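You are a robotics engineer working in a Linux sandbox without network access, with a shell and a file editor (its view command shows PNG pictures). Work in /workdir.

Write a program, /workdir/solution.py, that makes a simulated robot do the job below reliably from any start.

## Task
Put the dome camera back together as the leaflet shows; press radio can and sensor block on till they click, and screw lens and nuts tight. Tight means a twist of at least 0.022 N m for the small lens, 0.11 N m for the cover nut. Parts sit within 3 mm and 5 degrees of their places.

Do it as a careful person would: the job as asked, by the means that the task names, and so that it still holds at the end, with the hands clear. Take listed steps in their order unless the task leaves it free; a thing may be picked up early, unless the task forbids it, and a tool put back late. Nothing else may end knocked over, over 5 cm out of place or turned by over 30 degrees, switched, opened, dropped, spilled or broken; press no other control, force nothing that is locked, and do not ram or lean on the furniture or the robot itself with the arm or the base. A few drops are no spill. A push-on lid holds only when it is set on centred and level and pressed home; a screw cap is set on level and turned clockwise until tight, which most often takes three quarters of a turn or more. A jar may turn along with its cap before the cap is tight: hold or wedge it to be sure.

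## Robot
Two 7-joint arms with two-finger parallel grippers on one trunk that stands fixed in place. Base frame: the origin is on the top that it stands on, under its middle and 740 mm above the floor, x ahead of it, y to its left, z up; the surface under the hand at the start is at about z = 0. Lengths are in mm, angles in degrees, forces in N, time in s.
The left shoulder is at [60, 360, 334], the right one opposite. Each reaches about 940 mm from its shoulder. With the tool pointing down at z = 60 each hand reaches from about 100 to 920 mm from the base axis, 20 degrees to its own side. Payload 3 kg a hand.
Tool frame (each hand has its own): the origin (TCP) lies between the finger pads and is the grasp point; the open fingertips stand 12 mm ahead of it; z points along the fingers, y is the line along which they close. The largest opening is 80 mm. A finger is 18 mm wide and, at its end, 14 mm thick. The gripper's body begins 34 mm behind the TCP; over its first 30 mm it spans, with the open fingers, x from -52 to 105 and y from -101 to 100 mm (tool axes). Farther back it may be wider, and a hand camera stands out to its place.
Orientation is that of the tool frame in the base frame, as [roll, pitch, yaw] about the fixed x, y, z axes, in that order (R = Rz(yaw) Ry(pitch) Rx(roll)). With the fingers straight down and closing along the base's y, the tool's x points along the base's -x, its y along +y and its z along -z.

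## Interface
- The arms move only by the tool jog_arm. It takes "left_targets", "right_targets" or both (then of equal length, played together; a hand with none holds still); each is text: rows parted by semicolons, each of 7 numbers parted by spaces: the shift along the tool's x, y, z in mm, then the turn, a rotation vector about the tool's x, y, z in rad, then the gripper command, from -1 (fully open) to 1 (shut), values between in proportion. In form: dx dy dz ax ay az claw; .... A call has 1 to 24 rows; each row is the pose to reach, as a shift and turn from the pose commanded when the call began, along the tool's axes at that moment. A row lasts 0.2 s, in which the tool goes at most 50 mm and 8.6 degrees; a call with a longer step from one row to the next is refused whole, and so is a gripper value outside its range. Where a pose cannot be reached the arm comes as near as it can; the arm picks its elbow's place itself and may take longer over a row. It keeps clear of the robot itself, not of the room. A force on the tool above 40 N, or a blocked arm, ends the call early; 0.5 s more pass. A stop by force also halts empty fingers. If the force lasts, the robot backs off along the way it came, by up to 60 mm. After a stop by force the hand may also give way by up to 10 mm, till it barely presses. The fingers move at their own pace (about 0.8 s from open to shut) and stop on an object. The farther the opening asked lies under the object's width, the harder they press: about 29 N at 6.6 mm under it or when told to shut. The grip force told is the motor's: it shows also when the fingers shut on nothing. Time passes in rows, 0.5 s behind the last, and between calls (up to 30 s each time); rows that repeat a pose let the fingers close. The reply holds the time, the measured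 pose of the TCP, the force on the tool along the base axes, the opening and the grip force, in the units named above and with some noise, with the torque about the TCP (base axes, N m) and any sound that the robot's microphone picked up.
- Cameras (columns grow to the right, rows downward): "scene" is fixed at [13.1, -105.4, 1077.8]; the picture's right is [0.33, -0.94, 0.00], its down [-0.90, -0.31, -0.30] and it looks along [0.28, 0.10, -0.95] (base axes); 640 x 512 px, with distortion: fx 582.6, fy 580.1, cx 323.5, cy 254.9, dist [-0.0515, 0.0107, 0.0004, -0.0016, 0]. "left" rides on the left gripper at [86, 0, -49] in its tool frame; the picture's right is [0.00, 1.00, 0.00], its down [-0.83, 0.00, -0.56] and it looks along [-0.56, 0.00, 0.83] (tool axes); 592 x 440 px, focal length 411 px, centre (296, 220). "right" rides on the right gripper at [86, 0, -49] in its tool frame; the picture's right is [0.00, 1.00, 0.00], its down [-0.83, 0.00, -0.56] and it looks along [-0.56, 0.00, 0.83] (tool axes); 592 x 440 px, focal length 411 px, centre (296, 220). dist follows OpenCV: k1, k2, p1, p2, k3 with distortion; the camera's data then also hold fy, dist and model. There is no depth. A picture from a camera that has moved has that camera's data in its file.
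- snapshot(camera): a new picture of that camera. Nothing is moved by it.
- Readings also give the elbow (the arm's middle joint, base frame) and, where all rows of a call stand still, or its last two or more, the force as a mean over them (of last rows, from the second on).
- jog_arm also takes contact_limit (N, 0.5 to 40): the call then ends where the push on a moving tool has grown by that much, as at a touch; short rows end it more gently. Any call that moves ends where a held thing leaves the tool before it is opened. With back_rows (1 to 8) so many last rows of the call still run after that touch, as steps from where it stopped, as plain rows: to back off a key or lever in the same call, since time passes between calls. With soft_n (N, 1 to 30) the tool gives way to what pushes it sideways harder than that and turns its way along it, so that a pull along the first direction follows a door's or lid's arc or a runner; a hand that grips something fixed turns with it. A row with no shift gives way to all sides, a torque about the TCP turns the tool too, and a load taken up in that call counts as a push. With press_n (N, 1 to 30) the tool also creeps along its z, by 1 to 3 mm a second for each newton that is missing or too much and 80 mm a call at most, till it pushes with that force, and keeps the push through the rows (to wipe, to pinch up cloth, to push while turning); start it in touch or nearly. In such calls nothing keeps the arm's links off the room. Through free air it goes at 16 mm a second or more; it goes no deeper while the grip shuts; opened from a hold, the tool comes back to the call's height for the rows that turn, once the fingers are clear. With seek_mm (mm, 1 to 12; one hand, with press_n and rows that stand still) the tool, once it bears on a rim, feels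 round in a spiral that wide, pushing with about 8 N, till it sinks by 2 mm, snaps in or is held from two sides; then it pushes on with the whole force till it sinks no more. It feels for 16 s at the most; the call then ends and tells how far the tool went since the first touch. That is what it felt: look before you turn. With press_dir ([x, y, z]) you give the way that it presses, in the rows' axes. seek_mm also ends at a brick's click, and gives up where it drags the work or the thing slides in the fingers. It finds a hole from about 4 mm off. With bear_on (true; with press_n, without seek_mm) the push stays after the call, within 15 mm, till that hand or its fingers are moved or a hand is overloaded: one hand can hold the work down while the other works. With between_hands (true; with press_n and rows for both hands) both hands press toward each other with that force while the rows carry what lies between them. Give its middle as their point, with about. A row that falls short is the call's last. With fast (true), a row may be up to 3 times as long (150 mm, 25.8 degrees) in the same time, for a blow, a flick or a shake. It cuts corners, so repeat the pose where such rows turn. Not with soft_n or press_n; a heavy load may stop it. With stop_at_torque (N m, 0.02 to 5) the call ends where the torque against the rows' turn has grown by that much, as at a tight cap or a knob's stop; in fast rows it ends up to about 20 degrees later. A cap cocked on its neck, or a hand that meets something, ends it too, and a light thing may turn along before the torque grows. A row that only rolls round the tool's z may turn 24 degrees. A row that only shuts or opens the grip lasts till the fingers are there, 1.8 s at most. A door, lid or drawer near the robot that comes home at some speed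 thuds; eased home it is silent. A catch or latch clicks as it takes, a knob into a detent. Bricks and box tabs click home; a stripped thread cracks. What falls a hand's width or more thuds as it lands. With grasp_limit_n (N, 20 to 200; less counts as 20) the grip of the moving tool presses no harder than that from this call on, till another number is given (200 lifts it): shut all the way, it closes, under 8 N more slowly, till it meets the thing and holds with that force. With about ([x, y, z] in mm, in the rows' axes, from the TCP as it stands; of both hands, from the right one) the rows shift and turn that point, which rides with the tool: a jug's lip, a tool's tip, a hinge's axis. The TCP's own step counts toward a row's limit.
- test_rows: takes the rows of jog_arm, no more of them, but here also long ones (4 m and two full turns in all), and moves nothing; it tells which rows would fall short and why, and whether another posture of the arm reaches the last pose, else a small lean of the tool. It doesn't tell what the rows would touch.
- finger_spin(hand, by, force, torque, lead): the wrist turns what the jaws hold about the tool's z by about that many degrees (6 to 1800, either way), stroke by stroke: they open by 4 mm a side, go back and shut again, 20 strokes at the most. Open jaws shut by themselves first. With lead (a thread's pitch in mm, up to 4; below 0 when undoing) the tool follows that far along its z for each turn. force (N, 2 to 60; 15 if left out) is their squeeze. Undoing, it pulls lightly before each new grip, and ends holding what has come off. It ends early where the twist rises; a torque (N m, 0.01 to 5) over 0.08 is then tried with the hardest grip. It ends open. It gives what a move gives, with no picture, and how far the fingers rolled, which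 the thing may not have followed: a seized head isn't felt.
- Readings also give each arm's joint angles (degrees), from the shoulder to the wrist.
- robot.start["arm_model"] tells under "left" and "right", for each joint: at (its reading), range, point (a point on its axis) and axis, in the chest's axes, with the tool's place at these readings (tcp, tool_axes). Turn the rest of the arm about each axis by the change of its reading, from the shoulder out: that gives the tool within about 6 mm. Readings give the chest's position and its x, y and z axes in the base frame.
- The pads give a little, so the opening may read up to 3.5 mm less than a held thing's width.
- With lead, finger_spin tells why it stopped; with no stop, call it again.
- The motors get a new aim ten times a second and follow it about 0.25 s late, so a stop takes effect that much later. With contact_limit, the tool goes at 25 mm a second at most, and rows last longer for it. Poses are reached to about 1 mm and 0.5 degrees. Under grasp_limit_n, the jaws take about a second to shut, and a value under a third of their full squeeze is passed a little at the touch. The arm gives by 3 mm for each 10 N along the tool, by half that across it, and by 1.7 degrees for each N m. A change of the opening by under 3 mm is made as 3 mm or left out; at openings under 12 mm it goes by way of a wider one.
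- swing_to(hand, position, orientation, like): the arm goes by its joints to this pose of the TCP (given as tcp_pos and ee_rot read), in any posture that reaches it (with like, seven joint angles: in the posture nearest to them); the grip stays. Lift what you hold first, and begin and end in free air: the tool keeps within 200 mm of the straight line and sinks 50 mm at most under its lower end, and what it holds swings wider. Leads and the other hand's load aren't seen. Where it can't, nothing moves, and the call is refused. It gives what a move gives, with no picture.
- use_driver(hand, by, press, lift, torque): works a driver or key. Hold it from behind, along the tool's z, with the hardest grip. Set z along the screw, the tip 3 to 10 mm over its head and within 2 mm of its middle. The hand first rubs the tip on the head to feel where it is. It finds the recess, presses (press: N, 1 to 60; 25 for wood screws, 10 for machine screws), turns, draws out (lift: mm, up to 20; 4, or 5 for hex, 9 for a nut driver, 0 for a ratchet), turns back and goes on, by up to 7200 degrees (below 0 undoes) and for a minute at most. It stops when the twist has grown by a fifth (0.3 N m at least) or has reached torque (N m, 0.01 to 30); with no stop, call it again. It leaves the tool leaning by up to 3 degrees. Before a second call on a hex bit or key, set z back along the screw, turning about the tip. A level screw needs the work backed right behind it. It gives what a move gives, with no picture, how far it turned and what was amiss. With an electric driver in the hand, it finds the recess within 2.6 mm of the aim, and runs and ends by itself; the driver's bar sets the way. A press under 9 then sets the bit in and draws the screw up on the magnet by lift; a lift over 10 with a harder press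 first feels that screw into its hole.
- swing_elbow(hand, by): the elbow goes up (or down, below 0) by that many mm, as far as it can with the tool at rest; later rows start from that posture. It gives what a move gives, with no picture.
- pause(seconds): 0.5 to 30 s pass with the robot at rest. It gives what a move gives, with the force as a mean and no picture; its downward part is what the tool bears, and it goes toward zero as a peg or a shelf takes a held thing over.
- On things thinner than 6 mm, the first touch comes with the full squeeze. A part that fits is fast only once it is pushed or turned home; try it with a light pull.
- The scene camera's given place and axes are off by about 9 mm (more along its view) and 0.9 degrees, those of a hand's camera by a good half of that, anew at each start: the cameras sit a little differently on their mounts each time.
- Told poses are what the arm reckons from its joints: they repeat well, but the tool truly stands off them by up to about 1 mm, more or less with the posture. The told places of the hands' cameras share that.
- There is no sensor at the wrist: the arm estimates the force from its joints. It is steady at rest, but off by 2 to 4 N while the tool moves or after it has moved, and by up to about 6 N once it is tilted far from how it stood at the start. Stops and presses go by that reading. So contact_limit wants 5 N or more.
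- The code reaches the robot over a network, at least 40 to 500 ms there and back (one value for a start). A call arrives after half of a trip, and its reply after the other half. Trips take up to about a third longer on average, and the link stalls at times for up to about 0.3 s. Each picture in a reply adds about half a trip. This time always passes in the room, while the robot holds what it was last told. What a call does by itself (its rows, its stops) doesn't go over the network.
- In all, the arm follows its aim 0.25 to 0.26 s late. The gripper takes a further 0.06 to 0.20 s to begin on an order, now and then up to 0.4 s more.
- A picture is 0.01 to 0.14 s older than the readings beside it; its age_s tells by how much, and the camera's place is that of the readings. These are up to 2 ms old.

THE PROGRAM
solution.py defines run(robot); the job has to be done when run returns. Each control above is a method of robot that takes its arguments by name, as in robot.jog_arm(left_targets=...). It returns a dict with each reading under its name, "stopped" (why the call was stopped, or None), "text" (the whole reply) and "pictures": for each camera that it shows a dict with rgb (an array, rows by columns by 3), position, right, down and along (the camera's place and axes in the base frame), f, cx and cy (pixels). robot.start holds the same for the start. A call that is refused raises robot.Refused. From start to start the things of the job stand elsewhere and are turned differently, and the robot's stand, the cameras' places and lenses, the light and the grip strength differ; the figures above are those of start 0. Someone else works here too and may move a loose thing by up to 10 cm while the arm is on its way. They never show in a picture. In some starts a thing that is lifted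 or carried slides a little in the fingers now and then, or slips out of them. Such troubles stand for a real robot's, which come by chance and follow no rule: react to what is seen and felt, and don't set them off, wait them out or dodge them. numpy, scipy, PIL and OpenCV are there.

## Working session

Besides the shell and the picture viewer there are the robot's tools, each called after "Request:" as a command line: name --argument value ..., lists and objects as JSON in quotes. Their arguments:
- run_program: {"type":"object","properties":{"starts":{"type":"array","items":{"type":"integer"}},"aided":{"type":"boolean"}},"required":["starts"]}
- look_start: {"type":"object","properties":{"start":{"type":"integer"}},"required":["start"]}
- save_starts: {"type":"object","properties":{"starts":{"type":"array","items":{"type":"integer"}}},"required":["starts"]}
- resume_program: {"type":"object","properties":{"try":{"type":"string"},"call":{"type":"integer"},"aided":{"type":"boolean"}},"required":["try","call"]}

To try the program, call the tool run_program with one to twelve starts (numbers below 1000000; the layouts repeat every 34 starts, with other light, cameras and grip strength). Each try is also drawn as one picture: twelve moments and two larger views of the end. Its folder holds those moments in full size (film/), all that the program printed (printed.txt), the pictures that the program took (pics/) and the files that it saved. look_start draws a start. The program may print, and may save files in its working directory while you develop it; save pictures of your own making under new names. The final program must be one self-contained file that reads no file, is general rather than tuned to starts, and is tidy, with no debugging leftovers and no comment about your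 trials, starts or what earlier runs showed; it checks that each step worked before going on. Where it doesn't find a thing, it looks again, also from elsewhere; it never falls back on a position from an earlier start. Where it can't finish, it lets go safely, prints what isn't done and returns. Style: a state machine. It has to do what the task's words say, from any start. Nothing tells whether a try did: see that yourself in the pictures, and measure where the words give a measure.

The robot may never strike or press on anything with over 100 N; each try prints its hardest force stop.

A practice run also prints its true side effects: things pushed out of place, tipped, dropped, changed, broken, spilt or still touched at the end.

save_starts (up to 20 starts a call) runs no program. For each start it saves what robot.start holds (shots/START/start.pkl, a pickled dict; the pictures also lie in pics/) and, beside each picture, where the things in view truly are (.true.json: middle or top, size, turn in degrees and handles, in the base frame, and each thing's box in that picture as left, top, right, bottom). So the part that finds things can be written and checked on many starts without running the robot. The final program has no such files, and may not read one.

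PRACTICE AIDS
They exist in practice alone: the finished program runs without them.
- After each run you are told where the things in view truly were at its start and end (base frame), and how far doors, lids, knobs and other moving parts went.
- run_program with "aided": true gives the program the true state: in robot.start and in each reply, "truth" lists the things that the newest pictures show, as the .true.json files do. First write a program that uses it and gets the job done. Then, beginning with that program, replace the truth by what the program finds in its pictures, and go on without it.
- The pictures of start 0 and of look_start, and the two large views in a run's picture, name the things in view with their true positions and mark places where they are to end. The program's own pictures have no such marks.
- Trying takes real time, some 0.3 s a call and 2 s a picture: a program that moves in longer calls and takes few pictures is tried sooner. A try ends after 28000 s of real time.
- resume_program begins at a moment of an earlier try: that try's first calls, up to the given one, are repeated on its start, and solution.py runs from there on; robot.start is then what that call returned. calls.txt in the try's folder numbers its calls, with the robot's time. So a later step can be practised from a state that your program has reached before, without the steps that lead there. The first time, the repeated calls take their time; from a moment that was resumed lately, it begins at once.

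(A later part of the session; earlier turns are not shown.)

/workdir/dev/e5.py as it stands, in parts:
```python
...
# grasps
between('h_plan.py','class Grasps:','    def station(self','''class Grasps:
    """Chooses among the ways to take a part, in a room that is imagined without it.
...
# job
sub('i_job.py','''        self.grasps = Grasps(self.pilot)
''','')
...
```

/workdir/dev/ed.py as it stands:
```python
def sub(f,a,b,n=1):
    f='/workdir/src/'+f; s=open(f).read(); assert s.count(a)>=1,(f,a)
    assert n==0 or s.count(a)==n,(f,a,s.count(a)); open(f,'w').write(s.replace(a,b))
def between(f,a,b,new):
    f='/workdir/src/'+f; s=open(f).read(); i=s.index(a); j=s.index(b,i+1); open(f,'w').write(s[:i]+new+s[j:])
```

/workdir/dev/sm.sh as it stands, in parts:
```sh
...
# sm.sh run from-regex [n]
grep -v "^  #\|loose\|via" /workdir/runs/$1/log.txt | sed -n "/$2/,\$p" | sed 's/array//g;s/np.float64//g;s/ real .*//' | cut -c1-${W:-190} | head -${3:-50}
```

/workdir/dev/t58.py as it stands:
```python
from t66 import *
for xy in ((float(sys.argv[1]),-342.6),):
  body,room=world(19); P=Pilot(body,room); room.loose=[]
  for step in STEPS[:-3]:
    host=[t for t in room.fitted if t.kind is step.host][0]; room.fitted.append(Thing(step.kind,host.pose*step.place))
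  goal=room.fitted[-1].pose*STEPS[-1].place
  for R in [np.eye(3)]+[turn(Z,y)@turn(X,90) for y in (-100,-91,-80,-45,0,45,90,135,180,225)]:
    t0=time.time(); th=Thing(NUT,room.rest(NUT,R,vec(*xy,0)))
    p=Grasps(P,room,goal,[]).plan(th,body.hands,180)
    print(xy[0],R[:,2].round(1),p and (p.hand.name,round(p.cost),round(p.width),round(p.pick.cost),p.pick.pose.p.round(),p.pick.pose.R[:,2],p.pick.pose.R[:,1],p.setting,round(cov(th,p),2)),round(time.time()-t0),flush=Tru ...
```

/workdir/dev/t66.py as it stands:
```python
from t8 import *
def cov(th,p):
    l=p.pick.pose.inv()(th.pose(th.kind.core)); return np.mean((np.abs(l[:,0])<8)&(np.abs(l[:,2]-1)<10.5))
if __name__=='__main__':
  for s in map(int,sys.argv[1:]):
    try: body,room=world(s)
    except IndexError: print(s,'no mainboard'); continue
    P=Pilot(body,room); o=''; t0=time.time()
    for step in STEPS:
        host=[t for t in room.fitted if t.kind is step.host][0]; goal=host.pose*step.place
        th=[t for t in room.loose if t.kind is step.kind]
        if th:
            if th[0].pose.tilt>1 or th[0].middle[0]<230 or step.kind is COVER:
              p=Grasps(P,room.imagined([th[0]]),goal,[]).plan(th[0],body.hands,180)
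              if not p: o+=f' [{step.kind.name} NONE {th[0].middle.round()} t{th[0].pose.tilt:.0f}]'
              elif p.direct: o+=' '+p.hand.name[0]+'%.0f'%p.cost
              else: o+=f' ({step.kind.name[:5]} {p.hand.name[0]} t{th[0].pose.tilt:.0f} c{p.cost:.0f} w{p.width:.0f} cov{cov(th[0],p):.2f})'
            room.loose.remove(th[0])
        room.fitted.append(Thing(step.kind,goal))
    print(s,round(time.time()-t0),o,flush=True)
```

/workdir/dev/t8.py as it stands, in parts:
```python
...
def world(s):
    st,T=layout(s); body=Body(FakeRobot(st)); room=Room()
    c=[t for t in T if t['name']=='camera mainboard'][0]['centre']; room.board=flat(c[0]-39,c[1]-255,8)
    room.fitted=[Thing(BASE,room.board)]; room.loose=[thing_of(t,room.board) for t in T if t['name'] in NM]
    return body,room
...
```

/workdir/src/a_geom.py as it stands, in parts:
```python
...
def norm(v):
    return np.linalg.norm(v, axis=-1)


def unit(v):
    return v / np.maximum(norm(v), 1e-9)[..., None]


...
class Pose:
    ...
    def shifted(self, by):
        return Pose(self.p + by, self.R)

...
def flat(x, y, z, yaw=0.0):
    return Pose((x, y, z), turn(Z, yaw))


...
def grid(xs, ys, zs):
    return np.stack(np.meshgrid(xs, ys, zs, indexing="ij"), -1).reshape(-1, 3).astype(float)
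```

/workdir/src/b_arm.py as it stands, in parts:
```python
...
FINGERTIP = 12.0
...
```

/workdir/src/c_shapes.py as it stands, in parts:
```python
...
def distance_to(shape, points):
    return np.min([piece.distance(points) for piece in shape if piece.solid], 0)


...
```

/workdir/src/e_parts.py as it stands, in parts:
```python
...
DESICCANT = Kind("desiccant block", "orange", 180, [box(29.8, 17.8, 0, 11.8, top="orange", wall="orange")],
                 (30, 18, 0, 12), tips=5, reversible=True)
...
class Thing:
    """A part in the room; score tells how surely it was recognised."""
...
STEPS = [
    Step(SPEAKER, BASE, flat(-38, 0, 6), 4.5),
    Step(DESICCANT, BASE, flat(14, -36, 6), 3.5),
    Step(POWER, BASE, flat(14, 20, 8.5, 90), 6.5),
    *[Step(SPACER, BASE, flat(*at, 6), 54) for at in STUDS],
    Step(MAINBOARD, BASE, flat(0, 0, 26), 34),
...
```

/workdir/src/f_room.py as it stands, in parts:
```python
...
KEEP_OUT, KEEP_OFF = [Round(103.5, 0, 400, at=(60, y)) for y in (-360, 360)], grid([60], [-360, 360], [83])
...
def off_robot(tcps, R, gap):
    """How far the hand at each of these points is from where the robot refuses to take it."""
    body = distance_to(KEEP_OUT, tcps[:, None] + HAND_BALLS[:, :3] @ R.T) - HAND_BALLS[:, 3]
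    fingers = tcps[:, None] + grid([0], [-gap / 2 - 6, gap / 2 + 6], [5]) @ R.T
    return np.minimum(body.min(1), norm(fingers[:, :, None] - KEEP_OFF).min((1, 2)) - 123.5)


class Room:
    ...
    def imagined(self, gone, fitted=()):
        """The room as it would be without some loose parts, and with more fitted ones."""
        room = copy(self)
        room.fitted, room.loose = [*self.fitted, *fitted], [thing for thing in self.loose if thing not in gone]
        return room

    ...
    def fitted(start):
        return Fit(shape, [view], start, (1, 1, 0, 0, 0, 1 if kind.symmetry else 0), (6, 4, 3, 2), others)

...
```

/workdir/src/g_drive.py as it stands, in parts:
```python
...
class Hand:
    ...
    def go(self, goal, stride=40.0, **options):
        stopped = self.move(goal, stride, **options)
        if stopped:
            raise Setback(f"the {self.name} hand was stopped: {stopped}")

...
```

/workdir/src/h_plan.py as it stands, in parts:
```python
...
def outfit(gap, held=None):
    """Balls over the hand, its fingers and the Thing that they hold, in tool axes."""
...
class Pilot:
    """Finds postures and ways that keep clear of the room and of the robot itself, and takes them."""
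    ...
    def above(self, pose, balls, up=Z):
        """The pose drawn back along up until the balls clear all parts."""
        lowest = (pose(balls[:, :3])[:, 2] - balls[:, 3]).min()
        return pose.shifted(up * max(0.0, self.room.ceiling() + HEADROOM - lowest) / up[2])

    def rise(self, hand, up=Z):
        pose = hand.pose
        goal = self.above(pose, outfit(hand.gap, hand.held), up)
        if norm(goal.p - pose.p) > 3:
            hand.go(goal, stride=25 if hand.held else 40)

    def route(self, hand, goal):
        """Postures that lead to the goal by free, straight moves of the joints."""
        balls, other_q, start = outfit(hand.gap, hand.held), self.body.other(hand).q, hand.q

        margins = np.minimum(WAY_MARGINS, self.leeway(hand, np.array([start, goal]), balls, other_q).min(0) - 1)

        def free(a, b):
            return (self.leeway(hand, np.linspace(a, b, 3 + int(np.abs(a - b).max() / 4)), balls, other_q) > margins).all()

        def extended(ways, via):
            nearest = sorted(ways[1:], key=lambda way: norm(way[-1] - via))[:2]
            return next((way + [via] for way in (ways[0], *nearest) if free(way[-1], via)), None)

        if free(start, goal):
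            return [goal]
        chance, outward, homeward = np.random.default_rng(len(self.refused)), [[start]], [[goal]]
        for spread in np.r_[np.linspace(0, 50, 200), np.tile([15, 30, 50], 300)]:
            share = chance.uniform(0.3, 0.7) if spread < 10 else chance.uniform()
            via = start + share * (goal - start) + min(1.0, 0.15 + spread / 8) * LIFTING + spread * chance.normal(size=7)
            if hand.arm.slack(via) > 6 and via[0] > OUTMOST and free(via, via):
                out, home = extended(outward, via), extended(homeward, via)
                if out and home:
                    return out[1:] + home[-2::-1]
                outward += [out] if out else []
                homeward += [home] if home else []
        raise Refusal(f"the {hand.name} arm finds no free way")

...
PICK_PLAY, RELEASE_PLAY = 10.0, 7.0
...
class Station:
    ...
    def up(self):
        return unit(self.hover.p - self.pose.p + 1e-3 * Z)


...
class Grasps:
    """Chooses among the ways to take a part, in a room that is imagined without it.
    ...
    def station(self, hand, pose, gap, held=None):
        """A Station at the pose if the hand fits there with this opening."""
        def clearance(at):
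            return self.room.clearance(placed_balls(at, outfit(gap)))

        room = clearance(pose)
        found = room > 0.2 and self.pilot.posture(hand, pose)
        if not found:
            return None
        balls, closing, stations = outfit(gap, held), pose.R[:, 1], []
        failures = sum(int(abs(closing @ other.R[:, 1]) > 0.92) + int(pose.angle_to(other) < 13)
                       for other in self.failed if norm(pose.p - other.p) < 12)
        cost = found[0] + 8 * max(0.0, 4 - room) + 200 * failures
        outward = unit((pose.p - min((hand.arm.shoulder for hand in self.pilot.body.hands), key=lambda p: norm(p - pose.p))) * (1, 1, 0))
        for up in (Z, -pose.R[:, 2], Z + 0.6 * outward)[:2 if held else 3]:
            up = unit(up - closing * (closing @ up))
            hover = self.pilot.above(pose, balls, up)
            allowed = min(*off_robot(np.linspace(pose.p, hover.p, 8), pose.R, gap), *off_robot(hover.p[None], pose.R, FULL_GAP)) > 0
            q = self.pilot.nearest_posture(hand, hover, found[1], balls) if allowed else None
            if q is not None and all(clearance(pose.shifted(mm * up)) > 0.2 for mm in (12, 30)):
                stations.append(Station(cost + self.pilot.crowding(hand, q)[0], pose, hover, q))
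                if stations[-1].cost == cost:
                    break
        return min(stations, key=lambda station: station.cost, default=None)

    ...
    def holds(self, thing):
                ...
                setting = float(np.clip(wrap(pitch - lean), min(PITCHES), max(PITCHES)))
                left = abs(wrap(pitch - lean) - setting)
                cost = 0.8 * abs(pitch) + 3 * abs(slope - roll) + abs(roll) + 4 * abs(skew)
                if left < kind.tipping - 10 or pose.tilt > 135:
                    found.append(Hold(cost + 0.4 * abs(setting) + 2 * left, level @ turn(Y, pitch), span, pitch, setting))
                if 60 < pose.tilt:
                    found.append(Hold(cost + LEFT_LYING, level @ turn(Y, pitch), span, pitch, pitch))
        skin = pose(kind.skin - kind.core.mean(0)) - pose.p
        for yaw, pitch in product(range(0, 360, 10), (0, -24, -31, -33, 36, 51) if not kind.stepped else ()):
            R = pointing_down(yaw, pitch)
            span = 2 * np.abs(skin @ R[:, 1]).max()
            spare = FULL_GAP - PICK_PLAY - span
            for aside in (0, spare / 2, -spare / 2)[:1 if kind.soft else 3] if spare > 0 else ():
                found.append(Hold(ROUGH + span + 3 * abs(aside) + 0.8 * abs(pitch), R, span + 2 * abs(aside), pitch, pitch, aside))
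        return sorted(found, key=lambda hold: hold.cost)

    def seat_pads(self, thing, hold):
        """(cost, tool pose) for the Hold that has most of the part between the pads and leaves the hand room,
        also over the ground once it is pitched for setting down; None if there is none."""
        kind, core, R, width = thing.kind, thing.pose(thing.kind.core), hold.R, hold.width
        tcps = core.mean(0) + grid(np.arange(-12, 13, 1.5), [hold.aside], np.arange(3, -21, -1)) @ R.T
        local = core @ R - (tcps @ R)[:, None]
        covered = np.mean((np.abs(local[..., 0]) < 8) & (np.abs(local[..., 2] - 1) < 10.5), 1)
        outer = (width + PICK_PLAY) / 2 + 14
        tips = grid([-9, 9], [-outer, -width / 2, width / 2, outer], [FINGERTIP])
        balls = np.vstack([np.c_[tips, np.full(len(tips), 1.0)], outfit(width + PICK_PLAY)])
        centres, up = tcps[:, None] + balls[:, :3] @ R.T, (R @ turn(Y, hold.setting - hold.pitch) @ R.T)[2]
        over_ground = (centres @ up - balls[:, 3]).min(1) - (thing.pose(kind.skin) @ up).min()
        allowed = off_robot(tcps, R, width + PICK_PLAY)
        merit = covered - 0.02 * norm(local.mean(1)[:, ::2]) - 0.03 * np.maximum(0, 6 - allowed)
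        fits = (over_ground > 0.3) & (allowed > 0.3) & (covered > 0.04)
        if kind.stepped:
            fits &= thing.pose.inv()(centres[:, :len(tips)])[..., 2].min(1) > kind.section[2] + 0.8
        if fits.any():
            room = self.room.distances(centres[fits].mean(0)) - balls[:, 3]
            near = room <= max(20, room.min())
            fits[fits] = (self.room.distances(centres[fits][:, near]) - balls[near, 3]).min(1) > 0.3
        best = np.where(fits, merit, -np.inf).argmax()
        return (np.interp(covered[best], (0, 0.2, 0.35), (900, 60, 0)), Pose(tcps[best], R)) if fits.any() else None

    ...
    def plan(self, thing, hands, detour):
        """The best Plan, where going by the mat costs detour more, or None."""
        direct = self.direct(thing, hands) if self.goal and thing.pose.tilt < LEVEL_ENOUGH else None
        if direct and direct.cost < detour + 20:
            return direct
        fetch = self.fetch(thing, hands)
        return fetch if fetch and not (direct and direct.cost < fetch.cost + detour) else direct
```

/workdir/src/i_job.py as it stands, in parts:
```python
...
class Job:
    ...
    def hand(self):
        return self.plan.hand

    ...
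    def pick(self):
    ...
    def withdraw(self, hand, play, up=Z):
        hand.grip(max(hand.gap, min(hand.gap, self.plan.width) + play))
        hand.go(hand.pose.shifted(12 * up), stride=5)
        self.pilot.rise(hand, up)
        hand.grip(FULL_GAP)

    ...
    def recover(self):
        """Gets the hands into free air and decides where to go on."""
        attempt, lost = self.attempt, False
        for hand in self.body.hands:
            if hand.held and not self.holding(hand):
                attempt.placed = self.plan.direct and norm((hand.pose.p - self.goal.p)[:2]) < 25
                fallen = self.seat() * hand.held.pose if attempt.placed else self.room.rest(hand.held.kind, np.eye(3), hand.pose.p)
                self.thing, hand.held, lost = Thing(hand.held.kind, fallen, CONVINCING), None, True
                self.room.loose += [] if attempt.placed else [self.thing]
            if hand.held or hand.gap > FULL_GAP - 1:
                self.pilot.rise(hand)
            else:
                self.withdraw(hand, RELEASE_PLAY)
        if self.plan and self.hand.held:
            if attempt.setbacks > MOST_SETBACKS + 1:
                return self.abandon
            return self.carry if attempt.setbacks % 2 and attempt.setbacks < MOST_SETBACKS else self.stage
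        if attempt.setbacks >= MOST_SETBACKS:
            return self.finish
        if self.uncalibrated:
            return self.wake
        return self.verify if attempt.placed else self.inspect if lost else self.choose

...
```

```bash
cd /workdir; for s in 18 19 53; do echo "== $s"; L=runs/037_start$s/log.txt; n=$(grep -n "^ONCE" $L | head -1 | cut -d: -f1); tail -n +$n $L | grep -v "via \|  loose\|pause\|PIC " | sed 's/ T\[[^]]*\]//; s/np.float64//g; s/array//g; s/.head pan, tilt.: \[[^]]*\]//' | cut -c1-270 | head -36; done
```

```text
== 18
ONCE [loudspeaker] real 231
INSPECT [loudspeaker] real 231
  #68 153.3 swing r  p[229.9 325.7  87.8] r[-179.9, -48.2, 179.8] F[0.6, 0.5, -1.5] g80.0/0.1 
  identify desiccant block 1 [165.45 323.49  -0.  ] y83.4 t0.0 1.17
  recognised True desiccant block [165.45 323.49  -0.  ] y83.4 t0.0 1.17
  plan ('right', False, 1004, (70.0), 380, ([176.12, 306.91,  17.74]), ([-0.54, -0.09, -0.84]), 59, ([456.65,  42.13,  25.74]), ([ 0.47, -0.27, -0.84]))
APPROACH [loudspeaker] real 252
  #71 161.4 jog_a r  p[229.7 325.5  93.4] r[179.9, -48.2, 179.9] F[0.0, 1.1, -2.7] g80.0/0.0 
  #72 164.4 swing r  p[251.3 332.6 145. ] r[143.5, 7.8, -78.5] F[-0.4, 0.1, -1.7] g80.0/0.0 
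  #73 167.1 swing r  p[225.3 314.9  94.5] r[179.9, 33.0, 10.0] F[0.6, -0.9, -0.5] g80.0/0.1 
  recognised True desiccant block [165.43 323.54  -0.01] y83.7 t0.0 1.24
  plan ('right', False, 1002, (70.0), 356, ([176.1 , 306.94,  17.74]), ([-0.54, -0.09, -0.84]), 82, ([456.65,  42.13,  25.74]), ([ 0.47, -0.27, -0.84]))
PICK [loudspeaker] real 274
  #76 174.3 jog_a r  p[224.4 314.7  93.1] r[-179.7, 33.0, 10.1] F[1.5, -0.6, -1.6] g80.0/0.1 
  #77 175.8 jog_a r  p[189.7 309.8  40.2] r[179.7, 33.2, 9.8] F[-0.8, -0.1, -1.3] g80.0/0.1 
  #78 177.8 jog_a r {'contact_limit': 6.0} p[180.2 308.2  23.4] r[-179.9, 32.6, 10.1] F[1.3, 0.7, 0.4] g80.0/0.1 {'stopped': "stopped in row 5 (right hand): the force on the tool changed by as much as was asked; the commanded pose now lies on the row's line, as far alon
  SETBACK the fingers met something beside the desiccant block
RECOVER [loudspeaker] real 288
  #79 182.6 jog_a r  p[180.1 307.9  31.7] r[-179.8, 32.6, 10.1] F[0.5, 0.5, -2.3] g80.0/0.0 {'right hand out of reach, approached as far as the arm can': "row 1 (row 1: the arm would meet the robot's body; short by 26.0 mm and 0.0 degrees)"}
  SETBACK the right hand was stopped: out of reach
RECOVER [loudspeaker] real 305
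  #80 183.4 jog_a r  p[180.5 307.9  33.3] r[-179.8, 32.6, 10.1] F[0.3, 1.3, -2.5] g80.0/0.0 {'right hand out of reach, approached as far as the arm can': "row 1 (row 1: the arm would meet the robot's body; short by 30.0 mm and 0.0 degrees)"}
  SETBACK the right hand was stopped: out of reach
RECOVER [loudspeaker] real 306
  #81 184.2 jog_a r  p[180.4 307.9  33.1] r[-179.8, 32.6, 10.1] F[0.3, 1.3, -2.6] g80.0/0.1 {'right hand out of reach, approached as far as the arm can': "row 1 (row 1: the arm would meet the robot's body; short by 30.0 mm and 0.0 degrees)"}
  SETBACK the right hand was stopped: out of reach
RECOVER [loudspeaker] real 307
  #82 184.9 jog_a r  p[180.4 307.9  33.1] r[-179.8, 32.6, 10.1] F[0.2, 1.2, -2.6] g80.0/0.0 {'right hand out of reach, approached as far as the arm can': "row 1 (row 1: the arm would meet the robot's body; short by 30.0 mm and 0.0 degrees)"}
  SETBACK the right hand was stopped: out of reach
RECOVER [loudspeaker] real 309
  #83 185.7 jog_a r  p[180.4 307.9  33.1] r[-179.8, 32.6, 10.1] F[0.3, 1.2, -2.6] g80.0/0.1 {'right hand out of reach, approached as far as the arm can': "row 1 (row 1: the arm would meet the robot's body; short by 30.0 mm and 0.0 degrees)"}
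  SETBACK the right hand was stopped: out of reach
RECOVER [loudspeaker] real 310
  #84 186.5 jog_a r  p[180.4 307.9  33.1] r[-179.8, 32.6, 10.1] F[0.3, 1.3, -2.8] g80.0/0.1 {'right hand out of reach, approached as far as the arm can': "row 1 (row 1: the arm would meet the robot's body; short by 30.0 mm and 0.0 degrees)"}
  SETBACK the right hand was stopped: out of reach
RECOVER [loudspeaker] real 310
== 19
ONCE [loudspeaker] real 231
INSPECT [loudspeaker] real 231
  #69 153.4 swing r  p[ 257.7 -341.4  184.2] r[-179.8, -47.9, 179.7] F[2.2, 0.3, 0.7] g80.0/0.0 
  identify cover nut 1 [ 177.93 -341.05    9.7 ] y-99.1 t90.0 0.69
  identify cover nut 1 [ 177.89 -341.03    9.65] y-100.9 t90.0 0.68
  identify radio can 1 [ 169.5 -355.2    8.9] y-82.1 t90.0 0.63
  identify small lens 1 [ 180.89 -343.38    8.79] y-72.7 t90.0 0.27
  recognised True cover nut [ 177.89 -341.03    9.65] y-100.9 t90.0 0.68
  plan ('left', False, 1023, (70.0), 357, ([ 180.71, -315.78,   16.85]), ([-0.52,  0.  , -0.86]), 126, ([440.58,  11.59,  24.85]), ([-0.  , -0.52, -0.86]))
APPROACH [loudspeaker] real 254
  #72 169.3 swing r  p[ 276.6 -208.6  839.6] r[179.9, 35.1, -145.1] F[1.5, -0.2, 0.0] g80.0/0.2 
  #73 173.7 swing l  p[ 228.4 -315.2   93.9] r[179.9, 31.0, 0.2] F[2.4, -0.9, 0.3] g80.0/0.1 
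  recognised True cover nut [ 177.88 -340.98    9.65] y-101.6 t90.0 0.63
  plan ('left', False, 1001, (70.0), 341, ([ 180.71, -315.69,   16.85]), ([-0.52,  0.  , -0.86]), 121, ([440.56,  11.59,  24.85]), ([-0.  , -0.52, -0.86]))
PICK [loudspeaker] real 282
  #76 184.0 jog_a l  p[ 226.9 -315.2   93.8] r[179.9, 31.0, -0.4] F[1.8, -1.2, 0.0] g80.0/0.1 
  #77 185.5 jog_a l  p[ 194.2 -316.    39. ] r[-180.0, 31.1, 0.2] F[1.6, 0.0, -0.4] g80.0/0.0 
  #78 186.9 jog_a l {'contact_limit': 6.0} p[ 183.5 -315.1   22. ] r[-180.0, 31.1, 0.1] F[2.6, -0.4, -0.1] g80.0/0.1 
  #79 188.0 jog_a l {'contact_limit': 6.0} p[ 181.6 -315.6   19.7] r[-180.0, 31.1, 0.2] F[1.8, -0.4, 0.2] g80.0/0.1 
  #81 190.4 jog_a l {'grasp_limit_n': 200} p[ 182.1 -315.9   19.1] r[-179.7, 30.7, -0.1] F[1.6, -1.2, -0.1] g18.0/41.2 
  #82 191.6 jog_a l  p[ 186.4 -315.5   28.1] r[-179.7, 30.7, -0.1] F[0.9, -1.4, -1.8] g18.0/40.4 
  #83 192.9 jog_a l  p[ 230.9 -315.2  100.8] r[-179.7, 30.8, -0.1] F[-0.2, -1.1, -2.0] g18.0/40.8 
CARRY [loudspeaker] real 302
  #84 195.6 swing l  p[441.1  13.   98.5] r[-179.9, 31.0, 90.2] F[-0.7, -1.2, -0.8] g17.7/41.1 
SET_DOWN [loudspeaker] real 307
   bare True
  #87 197.9 jog_a l  p[439.9  11.5  37.9] r[-179.9, 31.1, 90.1] F[0.9, -0.8, 1.1] g17.7/41.1 
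  #88 199.8 jog_a l {'contact_limit': 5} p[441.2  11.1  26.5] r[-179.9, 31.0, 90.1] F[-1.0, 0.4, 0.9] g17.7/41.1 {'stopped': "stopped in row 6 (left hand): the force on the tool changed by as much as was asked; the commanded pose now lies on the row's line, as far along
  #89 200.9 jog_a l  p[440.8  11.6  26.5] r[-179.9, 31.0, 90.1] F[-0.7, -0.5, 0.2] g31.9/0.1 
  #90 202.1 jog_a l  p[440.7  11.4  38.1] r[-179.9, 31.0, 90.1] F[-0.5, -0.3, -1.2] g31.9/0.1 
  #91 203.1 jog_a l  p[440.8  11.6  93.7] r[179.8, 30.9, 89.7] F[0.3, 0.0, -1.2] g31.9/0.0 
  #92 204.4 jog_a l  p[440.6  11.6  94.2] r[179.8, 30.9, 89.7] F[-0.1, 0.2, -1.3] g80.0/0.1 
ONCE [loudspeaker] real 324
FINISH [loudspeaker] real 324
  #93 208.4 swing l  p[277.6 209.1 838.9] r[179.8, 34.9, 144.7] F[0.2, 0.2, 0.8] g80.0/0.0 
  #94 209.2 swing r  p[ 276.9 -208.2  839.2] r[179.9, 35.0, -145.2] F[1.6, -0.1, 0.5] g80.0/0.0 
== 53
ONCE [loudspeaker] real 229
INSPECT [loudspeaker] real 229
  #70 152.5 swing r  p[ 256.4 -342.8  185. ] r[179.9, -47.9, -179.7] F[1.1, 0.1, -2.5] g80.0/0.0 
  identify cover nut 1 [ 175.55 -339.99    9.66] y-109.3 t90.0 0.52
  identify cover nut 1 [ 175.63 -343.67    9.8 ] y-119.7 t90.0 0.51
  identify radio can 1 [ 155.29 -343.96    8.9 ] y179.7 t90.0 0.75
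  identify small lens 1 [ 163.27 -341.15   17.5 ] y-159.5 t180.0 0.27
  recognised False radio can [ 155.29 -343.96    8.9 ] y179.7 t90.0 0.75
SEARCH [loudspeaker] real 241
  #73 158.5 swing r  p[ 268.6 -342.3  231.5] r[179.8, -47.8, -179.7] F[-1.2, 0.3, -1.9] g80.0/0.0 
ONCE [loudspeaker] real 252
INSPECT [loudspeaker] real 252
  #76 164.1 swing r  p[ 256.8 -342.9  184.9] r[179.8, -48.1, -179.7] F[0.8, 0.5, -0.5] g80.0/0.0 
  identify cover nut 1 [ 175.61 -343.47    9.8 ] y-87.9 t90.0 0.53
  identify cover nut 1 [ 175.43 -340.48    9.8 ] y-89.6 t90.0 0.51
  identify radio can 1 [ 155.11 -344.32    8.9 ] y-179.6 t90.0 0.75
  identify small lens 1 [ 163.17 -339.55   17.5 ] y174.9 t180.0 0.23
  recognised False radio can [ 155.11 -344.32    8.9 ] y-179.6 t90.0 0.75
SEARCH [loudspeaker] real 262
  #79 169.9 swing r  p[ 269.2 -342.7  232.3] r[179.8, -47.8, -179.7] F[-0.5, -1.3, -2.8] g80.0/0.2 
ONCE [loudspeaker] real 272
INSPECT [loudspeaker] real 272
  #82 175.5 swing r  p[ 257.  -342.4  184.4] r[179.8, -48.1, -179.7] F[-0.4, -1.4, -2.7] g80.0/0.0 
  identify cover nut 1 [ 175.37 -343.95    9.78] y-86.8 t90.0 0.54
  identify cover nut 1 [ 175.43 -343.79    9.8 ] y-89.4 t90.0 0.52
  identify radio can 1 [ 155.21 -344.29    8.9 ] y-179.7 t90.0 0.74
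  identify small lens 1 [ 163.2 -339.7   17.5] y166.3 t180.0 0.27
  recognised False radio can [ 155.21 -344.29    8.9 ] y-179.7 t90.0 0.74
SEARCH [loudspeaker] real 281
  #85 181.2 swing r  p[ 268.5 -343.   232. ] r[179.8, -47.8, -179.7] F[-1.7, -0.5, -1.4] g80.0/0.1 
ONCE [loudspeaker] real 290
INSPECT [loudspeaker] real 290
  #88 187.1 swing r  p[ 256.9 -342.4  185.3] r[179.8, -48.0, -179.7] F[1.3, -0.1, 0.3] g80.0/0.0 
  identify cover nut 1 [ 175.99 -341.52    9.8 ] y-88.2 t90.0 0.49
  identify cover nut 1 [ 175.97 -340.97    9.8 ] y-91.4 t90.0 0.48
  identify radio can 1 [ 155.46 -344.09    8.9 ] y-179.8 t90.0 0.72
```

```bash
cd /workdir/dev; cat > /tmp/e.py <<'EOF'
from ed import *
between('h_plan.py','    def rise(self, hand, up=Z):','    def route(','''    def ways_up(self, pose):
        """Directions in which the fingers can leave a part: up, straight back, and slanting off the nearer arm."""
        shoulder = min((hand.arm.shoulder for hand in self.body.hands), key=lambda p: norm(p - pose.p))
        closing, outward = pose.R[:, 1], unit((pose.p - shoulder) * (1, 1, 0))
        return [unit(up - closing * (closing @ up)) for up in (Z, -pose.R[:, 2], Z + 0.6 * outward, Z + outward)]

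    def way_up(self, hand):
        """The first direction in which the robot lets the hand rise from where it is."""
        pose = hand.pose
        return max([Z, *self.ways_up(pose)],
                   key=lambda up: min(0, *off_robot(pose.p + np.outer((12, 30, 50, 80), up), pose.R, hand.gap)))

    def rise(self, hand, up=None):
        pose = hand.pose
        goal = self.above(pose, outfit(hand.gap, hand.held), self.way_up(hand) if up is None else up)
        if norm(goal.p - pose.p) > 3:
            hand.go(goal, stride=25 if hand.held else 40)

''')
between('h_plan.py','        outward = unit((pose.p - min(','            hover = self.pilot.above','''        for up in self.pilot.ways_up(pose)[:2 if held else 4]:
''')
sub('h_plan.py','''            if q is not None and all(clearance(pose.shifted(mm * up)) > 0.2 for mm in (12, 30)):
''','''            heights, margin = ((12, 30), 0.2) if up[2] > 0.96 else ((4, 8, 12, 20, 30), 1.8)
            if q is not None and all(clearance(pose.shifted(mm * up)) > margin for mm in heights):
''')
sub('i_job.py','''                self.withdraw(hand, RELEASE_PLAY)
        if self.plan''','''                self.withdraw(hand, RELEASE_PLAY, self.pilot.way_up(hand))
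        if self.plan''')
EOF
PYTHONPATH=. python3 /tmp/e.py; cat > t67.py <<'EOF'
from t66 import *
body,room=world(18); P=Pilot(body,room)
th0=[t for t in room.loose if t.kind is DESICCANT][0]
goal=room.fitted[0].pose*STEPS[1].place
for xy,yaw in (((165.45,323.5),83.5),((166.5,325.3),83),((167,324),83),((165,322),84)):
    t0=time.time(); th=Thing(DESICCANT,flat(*xy,0,yaw))
    p=Grasps(P,room.imagined([th0]),goal,[]).plan(th,body.hands,180)
    print(xy,yaw,p and (p.hand.name,round(p.cost),round(p.width),round(p.pick.cost),p.pick.pose.p.round(),p.pick.pose.R[:,2],p.pick.pose.R[:,1],p.pick.up,cov(th,p)),round(time.time()-t0),flush=True)
EOF
(timeout 500 python3 t67.py > /tmp/o1 2>&1 &) ; timeout 500 python3 t58.py 170.6; cat /tmp/o1; grep -n "board\|cal " ../runs/037_start18/log.txt | head -4 | cut -c1-200
```

```text
170.6 [0. 0. 1.] ('left', 1048, 70, 380, array([ 181., -317.,   16.]), array([-0.52,  0.  , -0.86]), array([-0., -1.,  0.]), -31, np.float64(0.38)) 9
170.6 [-1.   0.2  0. ] ('left', 1031, 70, 350, array([ 180., -318.,   18.]), array([-0.54,  0.  , -0.84]), array([-0., -1.,  0.]), -33, np.float64(0.29)) 10
170.6 [-1.  0.  0.] ('left', 1020, 70, 347, array([ 180., -317.,   18.]), array([-0.54,  0.  , -0.84]), array([-0., -1.,  0.]), -33, np.float64(0.32)) 10
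170.6 [-1.  -0.2  0. ] ('left', 1037, 70, 354, array([ 180., -318.,   18.]), array([-0.54,  0.  , -0.84]), array([-0., -1.,  0.]), -33, np.float64(0.29)) 10
170.6 [-0.7 -0.7  0. ] ('left', 1041, 70, 351, array([ 180., -320.,   18.]), array([-0.54,  0.  , -0.84]), array([-0., -1.,  0.]), -33, np.float64(0.28)) 8
170.6 [ 0. -1.  0.] ('left', 1023, 70, 357, array([ 180., -318.,   18.]), array([-0.54,  0.  , -0.84]), array([-0., -1.,  0.]), -33, np.float64(0.4)) 8
170.6 [ 0.7 -0.7  0. ] ('left', 1018, 70, 360, array([ 182., -320.,   18.]), array([-0.52,  0.  , -0.86]), array([-0., -1.,  0.]), -31, np.float64(0.39)) 8
170.6 [ 1. -0.  0.] ('left', 1019, 20, 400, array([ 181., -343.,   22.]), array([-0.57, -0.  , -0.82]), array([ 0., -1.,  0.]), 54.0, np.float64(0.12)) 10
170.6 [0.7 0.7 0. ] ('left', 1023, 70, 364, array([ 181., -318.,   17.]), array([-0.52,  0.  , -0.86]), array([-0., -1.,  0.]), -31, np.float64(0.53)) 11
170.6 [0. 1. 0.] ('left', 1026, 70, 366, array([ 180., -315.,   17.]), array([-0.52,  0.  , -0.86]), array([-0., -1.,  0.]), -31, np.float64(0.52)) 9
170.6 [-0.7  0.7  0. ] ('left', 1028, 70, 369, array([ 181., -318.,   17.]), array([-0.52,  0.  , -0.86]), array([-0., -1.,  0.]), -31, np.float64(0.35)) 8
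(165.45, 323.5) 83.5 ('right', 1304, 70, 297, array([177., 307.,  21.]), array([-0.77, -0.13, -0.63]), array([-0.17,  0.98,  0.  ]), array([0.44, 0.08, 0.9 ]), np.float64(0.108)) 6
(166.5, 325.3) 83 ('right', 1054, 70, 383, array([176., 309.,  19.]), array([-0.54, -0.09, -0.84]), array([ 0.17, -0.98,  0.  ]), array([0.44, 0.08, 0.89]), np.float64(0.196)) 6
(167, 324) 83 ('right', 1269, 70, 263, array([179., 308.,  21.]), array([-0.77, -0.13, -0.63]), array([-0.17,  0.98,  0.  ]), array([0.44, 0.08, 0.89]), np.float64(0.108)) 6
(165, 322) 84 ('right', 1280, 70, 289, array([177., 306.,  21.]), array([-0.77, -0.13, -0.63]), array([-0.17,  0.98,  0.  ]), array([0.62, 0.11, 0.77]), np.float64(0.112)) 6
26:  cal [ 86.1   -0.96 -52.03] [-0.22  0.23 -0.71] [299.25  -5.68   8.65] y0.6 t0.0 0.76
47:  cal [ 88.67   6.62 -50.79] [ 0.22  0.46 -0.03] [299.22  -5.54   7.79] y0.0 t0.0 0.75
```

```bash
cd /workdir/dev; cat > /tmp/e.py <<'EOF'
from ed import *
sub('h_plan.py','''            heights, margin = ((12, 30), 0.2) if up[2] > 0.96 else ((4, 8, 12, 20, 30), 1.8)
            if q is not None and all(clearance(pose.shifted(mm * up)) > margin for mm in heights):
''','''            if q is not None and all(clearance(pose.shifted(mm * up)) > 0.2 for mm in (6, 12, 30)):
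''')
between('h_plan.py','        outer = (width + PICK_PLAY) / 2 + 14','        centres, up = ','''        inner, outer = width / 2 - abs(hold.aside), (width + PICK_PLAY) / 2 + 14
        edges = grid([-9, 9], [-outer, -inner, inner, outer], np.arange(FINGERTIP, -5, -4))
        balls = np.vstack([np.c_[edges, np.full(len(edges), 1.0)], outfit(width + PICK_PLAY)])
''')
sub('h_plan.py','centres[:, :len(tips)]','centres[:, :len(edges)]')
EOF
PYTHONPATH=. python3 /tmp/e.py; (timeout 500 python3 t67.py > /tmp/o1 2>&1 &) ; timeout 500 python3 t58.py 170.6; cat /tmp/o1
```

```text
170.6 [0. 0. 1.] ('left', 1048, 70, 380, array([ 181., -317.,   16.]), array([-0.52,  0.  , -0.86]), array([-0., -1.,  0.]), -31, np.float64(0.38)) 10
170.6 [-1.   0.2  0. ] ('left', 1031, 70, 350, array([ 180., -318.,   18.]), array([-0.54,  0.  , -0.84]), array([-0., -1.,  0.]), -33, np.float64(0.29)) 11
170.6 [-1.  0.  0.] ('left', 1020, 70, 347, array([ 180., -317.,   18.]), array([-0.54,  0.  , -0.84]), array([-0., -1.,  0.]), -33, np.float64(0.32)) 12
170.6 [-1.  -0.2  0. ] ('left', 1037, 70, 354, array([ 180., -318.,   18.]), array([-0.54,  0.  , -0.84]), array([-0., -1.,  0.]), -33, np.float64(0.29)) 13
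170.6 [-0.7 -0.7  0. ] ('left', 1041, 70, 351, array([ 180., -320.,   18.]), array([-0.54,  0.  , -0.84]), array([-0., -1.,  0.]), -33, np.float64(0.28)) 10
170.6 [ 0. -1.  0.] ('left', 1023, 70, 357, array([ 180., -318.,   18.]), array([-0.54,  0.  , -0.84]), array([-0., -1.,  0.]), -33, np.float64(0.4)) 10
170.6 [ 0.7 -0.7  0. ] ('left', 1018, 70, 360, array([ 182., -320.,   18.]), array([-0.52,  0.  , -0.86]), array([-0., -1.,  0.]), -31, np.float64(0.39)) 10
170.6 [ 1. -0.  0.] ('left', 1019, 20, 400, array([ 181., -343.,   22.]), array([-0.57, -0.  , -0.82]), array([ 0., -1.,  0.]), 54.0, np.float64(0.12)) 12
170.6 [0.7 0.7 0. ] ('left', 1023, 70, 364, array([ 181., -318.,   17.]), array([-0.52,  0.  , -0.86]), array([-0., -1.,  0.]), -31, np.float64(0.53)) 14
170.6 [0. 1. 0.] ('left', 1026, 70, 366, array([ 180., -315.,   17.]), array([-0.52,  0.  , -0.86]), array([-0., -1.,  0.]), -31, np.float64(0.52)) 10
170.6 [-0.7  0.7  0. ] ('left', 1028, 70, 369, array([ 181., -318.,   17.]), array([-0.52,  0.  , -0.86]), array([-0., -1.,  0.]), -31, np.float64(0.35)) 10
(165.45, 323.5) 83.5 ('right', 1003, 70, 374, array([176., 307.,  18.]), array([-0.54, -0.09, -0.84]), array([ 0.17, -0.98,  0.  ]), array([0.54, 0.09, 0.84]), np.float64(0.272)) 7
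(166.5, 325.3) 83 ('right', 1298, 70, 291, array([178., 309.,  21.]), array([-0.77, -0.13, -0.63]), array([-0.17,  0.98,  0.  ]), array([0.44, 0.08, 0.89]), np.float64(0.108)) 7
(167, 324) 83 ('right', 990, 70, 383, array([176., 307.,  18.]), array([-0.54, -0.09, -0.84]), array([ 0.17, -0.98,  0.  ]), array([0.54, 0.09, 0.84]), np.float64(0.32)) 7
(165, 322) 84 ('right', 996, 70, 369, array([176., 305.,  18.]), array([-0.54, -0.09, -0.84]), array([ 0.17, -0.98,  0.  ]), array([0.54, 0.09, 0.84]), np.float64(0.276)) 7
```

```bash
cd /workdir/dev; cat > /tmp/e.py <<'EOF'
from ed import *
sub('h_plan.py','''np.arange(FINGERTIP, -5, -4))
        balls = np.vstack([np.c_[edges, np.full(len(edges), 1.0)], outfit''','''np.arange(FINGERTIP, -4, -3))
        balls = np.vstack([np.c_[edges, 1.0 + (edges[:, 2] < FINGERTIP)], outfit''')
sub('h_plan.py','''            for aside in (0, spare / 2, -spare / 2)[:1 if kind.soft else 3] if spare > 0 else ():
''','''            for aside in spare * np.array(sweeps if spare > 0 else ()):
''')
sub('h_plan.py','''        for yaw, pitch in product(range(0, 360, 10)''','''        sweeps = (0, 0.25, -0.25, 0.5, -0.5) if distance_to(KEEP_OUT, pose.p[None])[0] < 45 and not kind.soft else (0,)
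        for yaw, pitch in product(range(0, 360, 10)''')
EOF
PYTHONPATH=. python3 /tmp/e.py; (timeout 500 python3 t67.py > /tmp/o1 2>&1; timeout 400 python3 t66.py 0 2 5 10 13 16 21 23 29 30 31 32 17 20 >> /tmp/o1 2>&1 ) & timeout 500 python3 t58.py 170.6; wait; cat /tmp/o1
```

```text
170.6 [0. 0. 1.] ('left', 1048, 70, 380, array([ 181., -317.,   16.]), array([-0.52,  0.  , -0.86]), array([-0., -1.,  0.]), -31, np.float64(0.38)) 13
170.6 [-1.   0.2  0. ] ('left', 1031, 70, 350, array([ 180., -318.,   18.]), array([-0.54,  0.  , -0.84]), array([-0., -1.,  0.]), -33, np.float64(0.29)) 13
170.6 [-1.  0.  0.] ('left', 1020, 70, 347, array([ 180., -317.,   18.]), array([-0.54,  0.  , -0.84]), array([-0., -1.,  0.]), -33, np.float64(0.32)) 15
170.6 [-1.  -0.2  0. ] ('left', 1037, 70, 354, array([ 180., -318.,   18.]), array([-0.54,  0.  , -0.84]), array([-0., -1.,  0.]), -33, np.float64(0.29)) 16
170.6 [-0.7 -0.7  0. ] ('left', 1041, 70, 351, array([ 180., -320.,   18.]), array([-0.54,  0.  , -0.84]), array([-0., -1.,  0.]), -33, np.float64(0.28)) 14
170.6 [ 0. -1.  0.] ('left', 1023, 70, 357, array([ 180., -318.,   18.]), array([-0.54,  0.  , -0.84]), array([-0., -1.,  0.]), -33, np.float64(0.4)) 13
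170.6 [ 0.7 -0.7  0. ] ('left', 1018, 46, 365, array([ 182., -332.,   18.]), array([-0.54,  0.  , -0.84]), array([-0., -1.,  0.]), -33, np.float64(0.28)) 14
170.6 [ 1. -0.  0.] ('left', 1019, 20, 400, array([ 181., -343.,   22.]), array([-0.57, -0.  , -0.82]), array([ 0., -1.,  0.]), 54.0, np.float64(0.12)) 16
170.6 [0.7 0.7 0. ] ('left', 1002, 46, 355, array([ 182., -330.,   18.]), array([-0.54,  0.  , -0.84]), array([-0., -1.,  0.]), -33, np.float64(0.28)) 20
170.6 [0. 1. 0.] ('left', 1030, 70, 336, array([ 180., -317.,   21.]), array([-0.77,  0.13, -0.63]), array([0.17, 0.98, 0.  ]), 51, np.float64(0.45)) 15
170.6 [-0.7  0.7  0. ] ('left', 1028, 70, 369, array([ 181., -318.,   17.]), array([-0.52,  0.  , -0.86]), array([-0., -1.,  0.]), -31, np.float64(0.35)) 13
(165.45, 323.5) 83.5 ('right', 1304, 70, 297, array([177., 307.,  21.]), array([-0.77, -0.13, -0.63]), array([-0.17,  0.98,  0.  ]), array([0.44, 0.08, 0.9 ]), np.float64(0.108)) 9
(166.5, 325.3) 83 ('right', 1298, 70, 291, array([178., 309.,  21.]), array([-0.77, -0.13, -0.63]), array([-0.17,  0.98,  0.  ]), array([0.44, 0.08, 0.89]), np.float64(0.108)) 10
(167, 324) 83 ('right', 1391, 32, 383, array([180., 324.,  18.]), array([-0.54,  0.  , -0.84]), array([-0., -1.,  0.]), array([0.54, 0.  , 0.84]), np.float64(0.108)) 9
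(165, 322) 84 ('right', 1255, 70, 367, array([176., 305.,  20.]), array([-0.54, -0.09, -0.84]), array([ 0.17, -0.98,  0.  ]), array([0.54, 0.09, 0.84]), np.float64(0.144)) 10
0 13  (desic r t23 c410 w18 cov0.30) (power r t10 c36 w19 cov0.62) r44 (brass l t0 c232 w13 cov0.92) l40 l137
2 21  (desic l t24 c197 w33 cov0.51) (power r t0 c89 w19 cov0.50) (brass r t90 c490 w13 cov0.42) r42 r222 l21
5 5  r44 (power l t11 c199 w20 cov0.30) r97 r48 l23 (cover l t41 c151 w20 cov0.82)
10 4  (power r t15 c116 w20 cov0.34) r35 l32 l126
13 5  l79 (power r t0 c354 w24 cov0.41) r138 l50 r44
16 19  (desic r t0 c99 w30 cov0.20) (power l t0 c143 w19 cov0.50) (brass l t0 c245 w13 cov0.92) r44 (cover l t20 c56 w20 cov0.90) (cover l t0 c220 w20 cov0.83)
21 10  (desic l t0 c552 w39 cov0.39) (power r t13 c378 w19 cov0.28) r39 r34 l38 (cover l t19 c59 w20 cov0.89)
23 26  (desic l t90 c712 w43 cov0.40) (power r t17 c46 w19 cov0.54) (brass r t90 c334 w13 cov0.90) r85
29 5  (desic l t0 c453 w30 cov0.44) (power r t10 c44 w20 cov0.46) l48 r47
30 68  l177 (power l t17 c279 w20 cov0.28) (brass r t0 c288 w17 cov0.57) l223 (brass r t0 c57 w13 cov1.00) l45 r213 (cover l t0 c139 w23 cov0.37)
31 16  (desic r t0 c435 w18 cov0.28) (power r t10 c138 w20 cov0.35) (brass r t90 c350 w13 cov0.39) r46 r83 (cover r t0 c262 w20 cov0.81)
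32 19  (desic l t19 c291 w18 cov0.25) r111 l85 l234 (dome  r t0 c46 w60 cov0.74) (cover r t0 c215 w20 cov0.33)
17 25  (desic r t0 c160 w30 cov0.48) (power r t15 c111 w18 cov0.64) (brass l t0 c352 w17 cov0.30) l94 l47 (dome  l t0 c56 w60 cov0.74) (cover l t90 c388 w20 cov0.60)
20 21  r74 (power l t12 c97 w20 cov0.38) l248 r210 l30 l165
```

```bash
cd /workdir; wc -l src/*.py; cat dev/p_sweep.py; cat dev/build.py
```

```text
    92 src/a_geom.py
   116 src/b_arm.py
   178 src/c_shapes.py
   226 src/d_view.py
   176 src/e_parts.py
   294 src/f_room.py
   171 src/g_drive.py
   379 src/h_plan.py
   643 src/i_job.py
  2275 total

def patch(J):
    choose = Job.choose; J.done = 0
    def once(self):
        if self.done >= 1 and not self.attempt.setbacks % 100 > 50 and self.moved: return self.finish
        self.done += 1
        if self.done > 5: return self.finish
        near = [t for t in self.room.loose if t.kind is DESICCANT and norm(t.middle[:2] - (60, 360)) < 125]
        if near: self.thing = near[0]
        else:
            old = [t for t in self.room.loose if norm(t.middle[:2] - (170, -342)) < 25]
            self.thing = old[0] if old and self.done > 1 else Thing(NUT, self.room.rest(NUT, turn(Z, -91) @ turn(X, 90), vec(170, -342, 0)))
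            self.room.loose = [t for t in self.room.loose if t not in old] + [self.thing]
        return self.inspect
    once.__name__ = 'once'; Job.choose = once; J.moved = False
    sd = Job.set_down
    def set_down(self):
        r = sd(self); self.moved = not self.hand.held; return r
    Job.set_down = set_down
import sys,glob,base64,zlib,argparse,pickle
ap=argparse.ArgumentParser(); ap.add_argument('--final',action='store_true'); ap.add_argument('--resume'); ap.add_argument('--until',type=int,default=99); ap.add_argument('--setbacks',default='MOST_SETBACKS'); ap.add_argument('--patch')
a=ap.parse_args(); s=''.join(open(f).read() for f in sorted(glob.glob('/workdir/src/[a-z]_*.py')))
if not a.final:
    s=s.replace('''        print(f"Fitted: {kind.name}")\n''','')
    r=None
    if a.resume: b=open(a.resume,'rb').read(); r=base64.b64encode(zlib.compress(b)).decode(); print('resume at call',pickle.loads(b)['call'])
    s+=open('/workdir/dev/spy.py').read()+f'\nRESUME={r!r}\nUNTIL={a.until}\nSETBACKS={a.setbacks}\n'+(open(a.patch).read() if a.patch else '')
compile(s,'solution.py','exec'); open('/workdir/solution.py','w').write(s)
```

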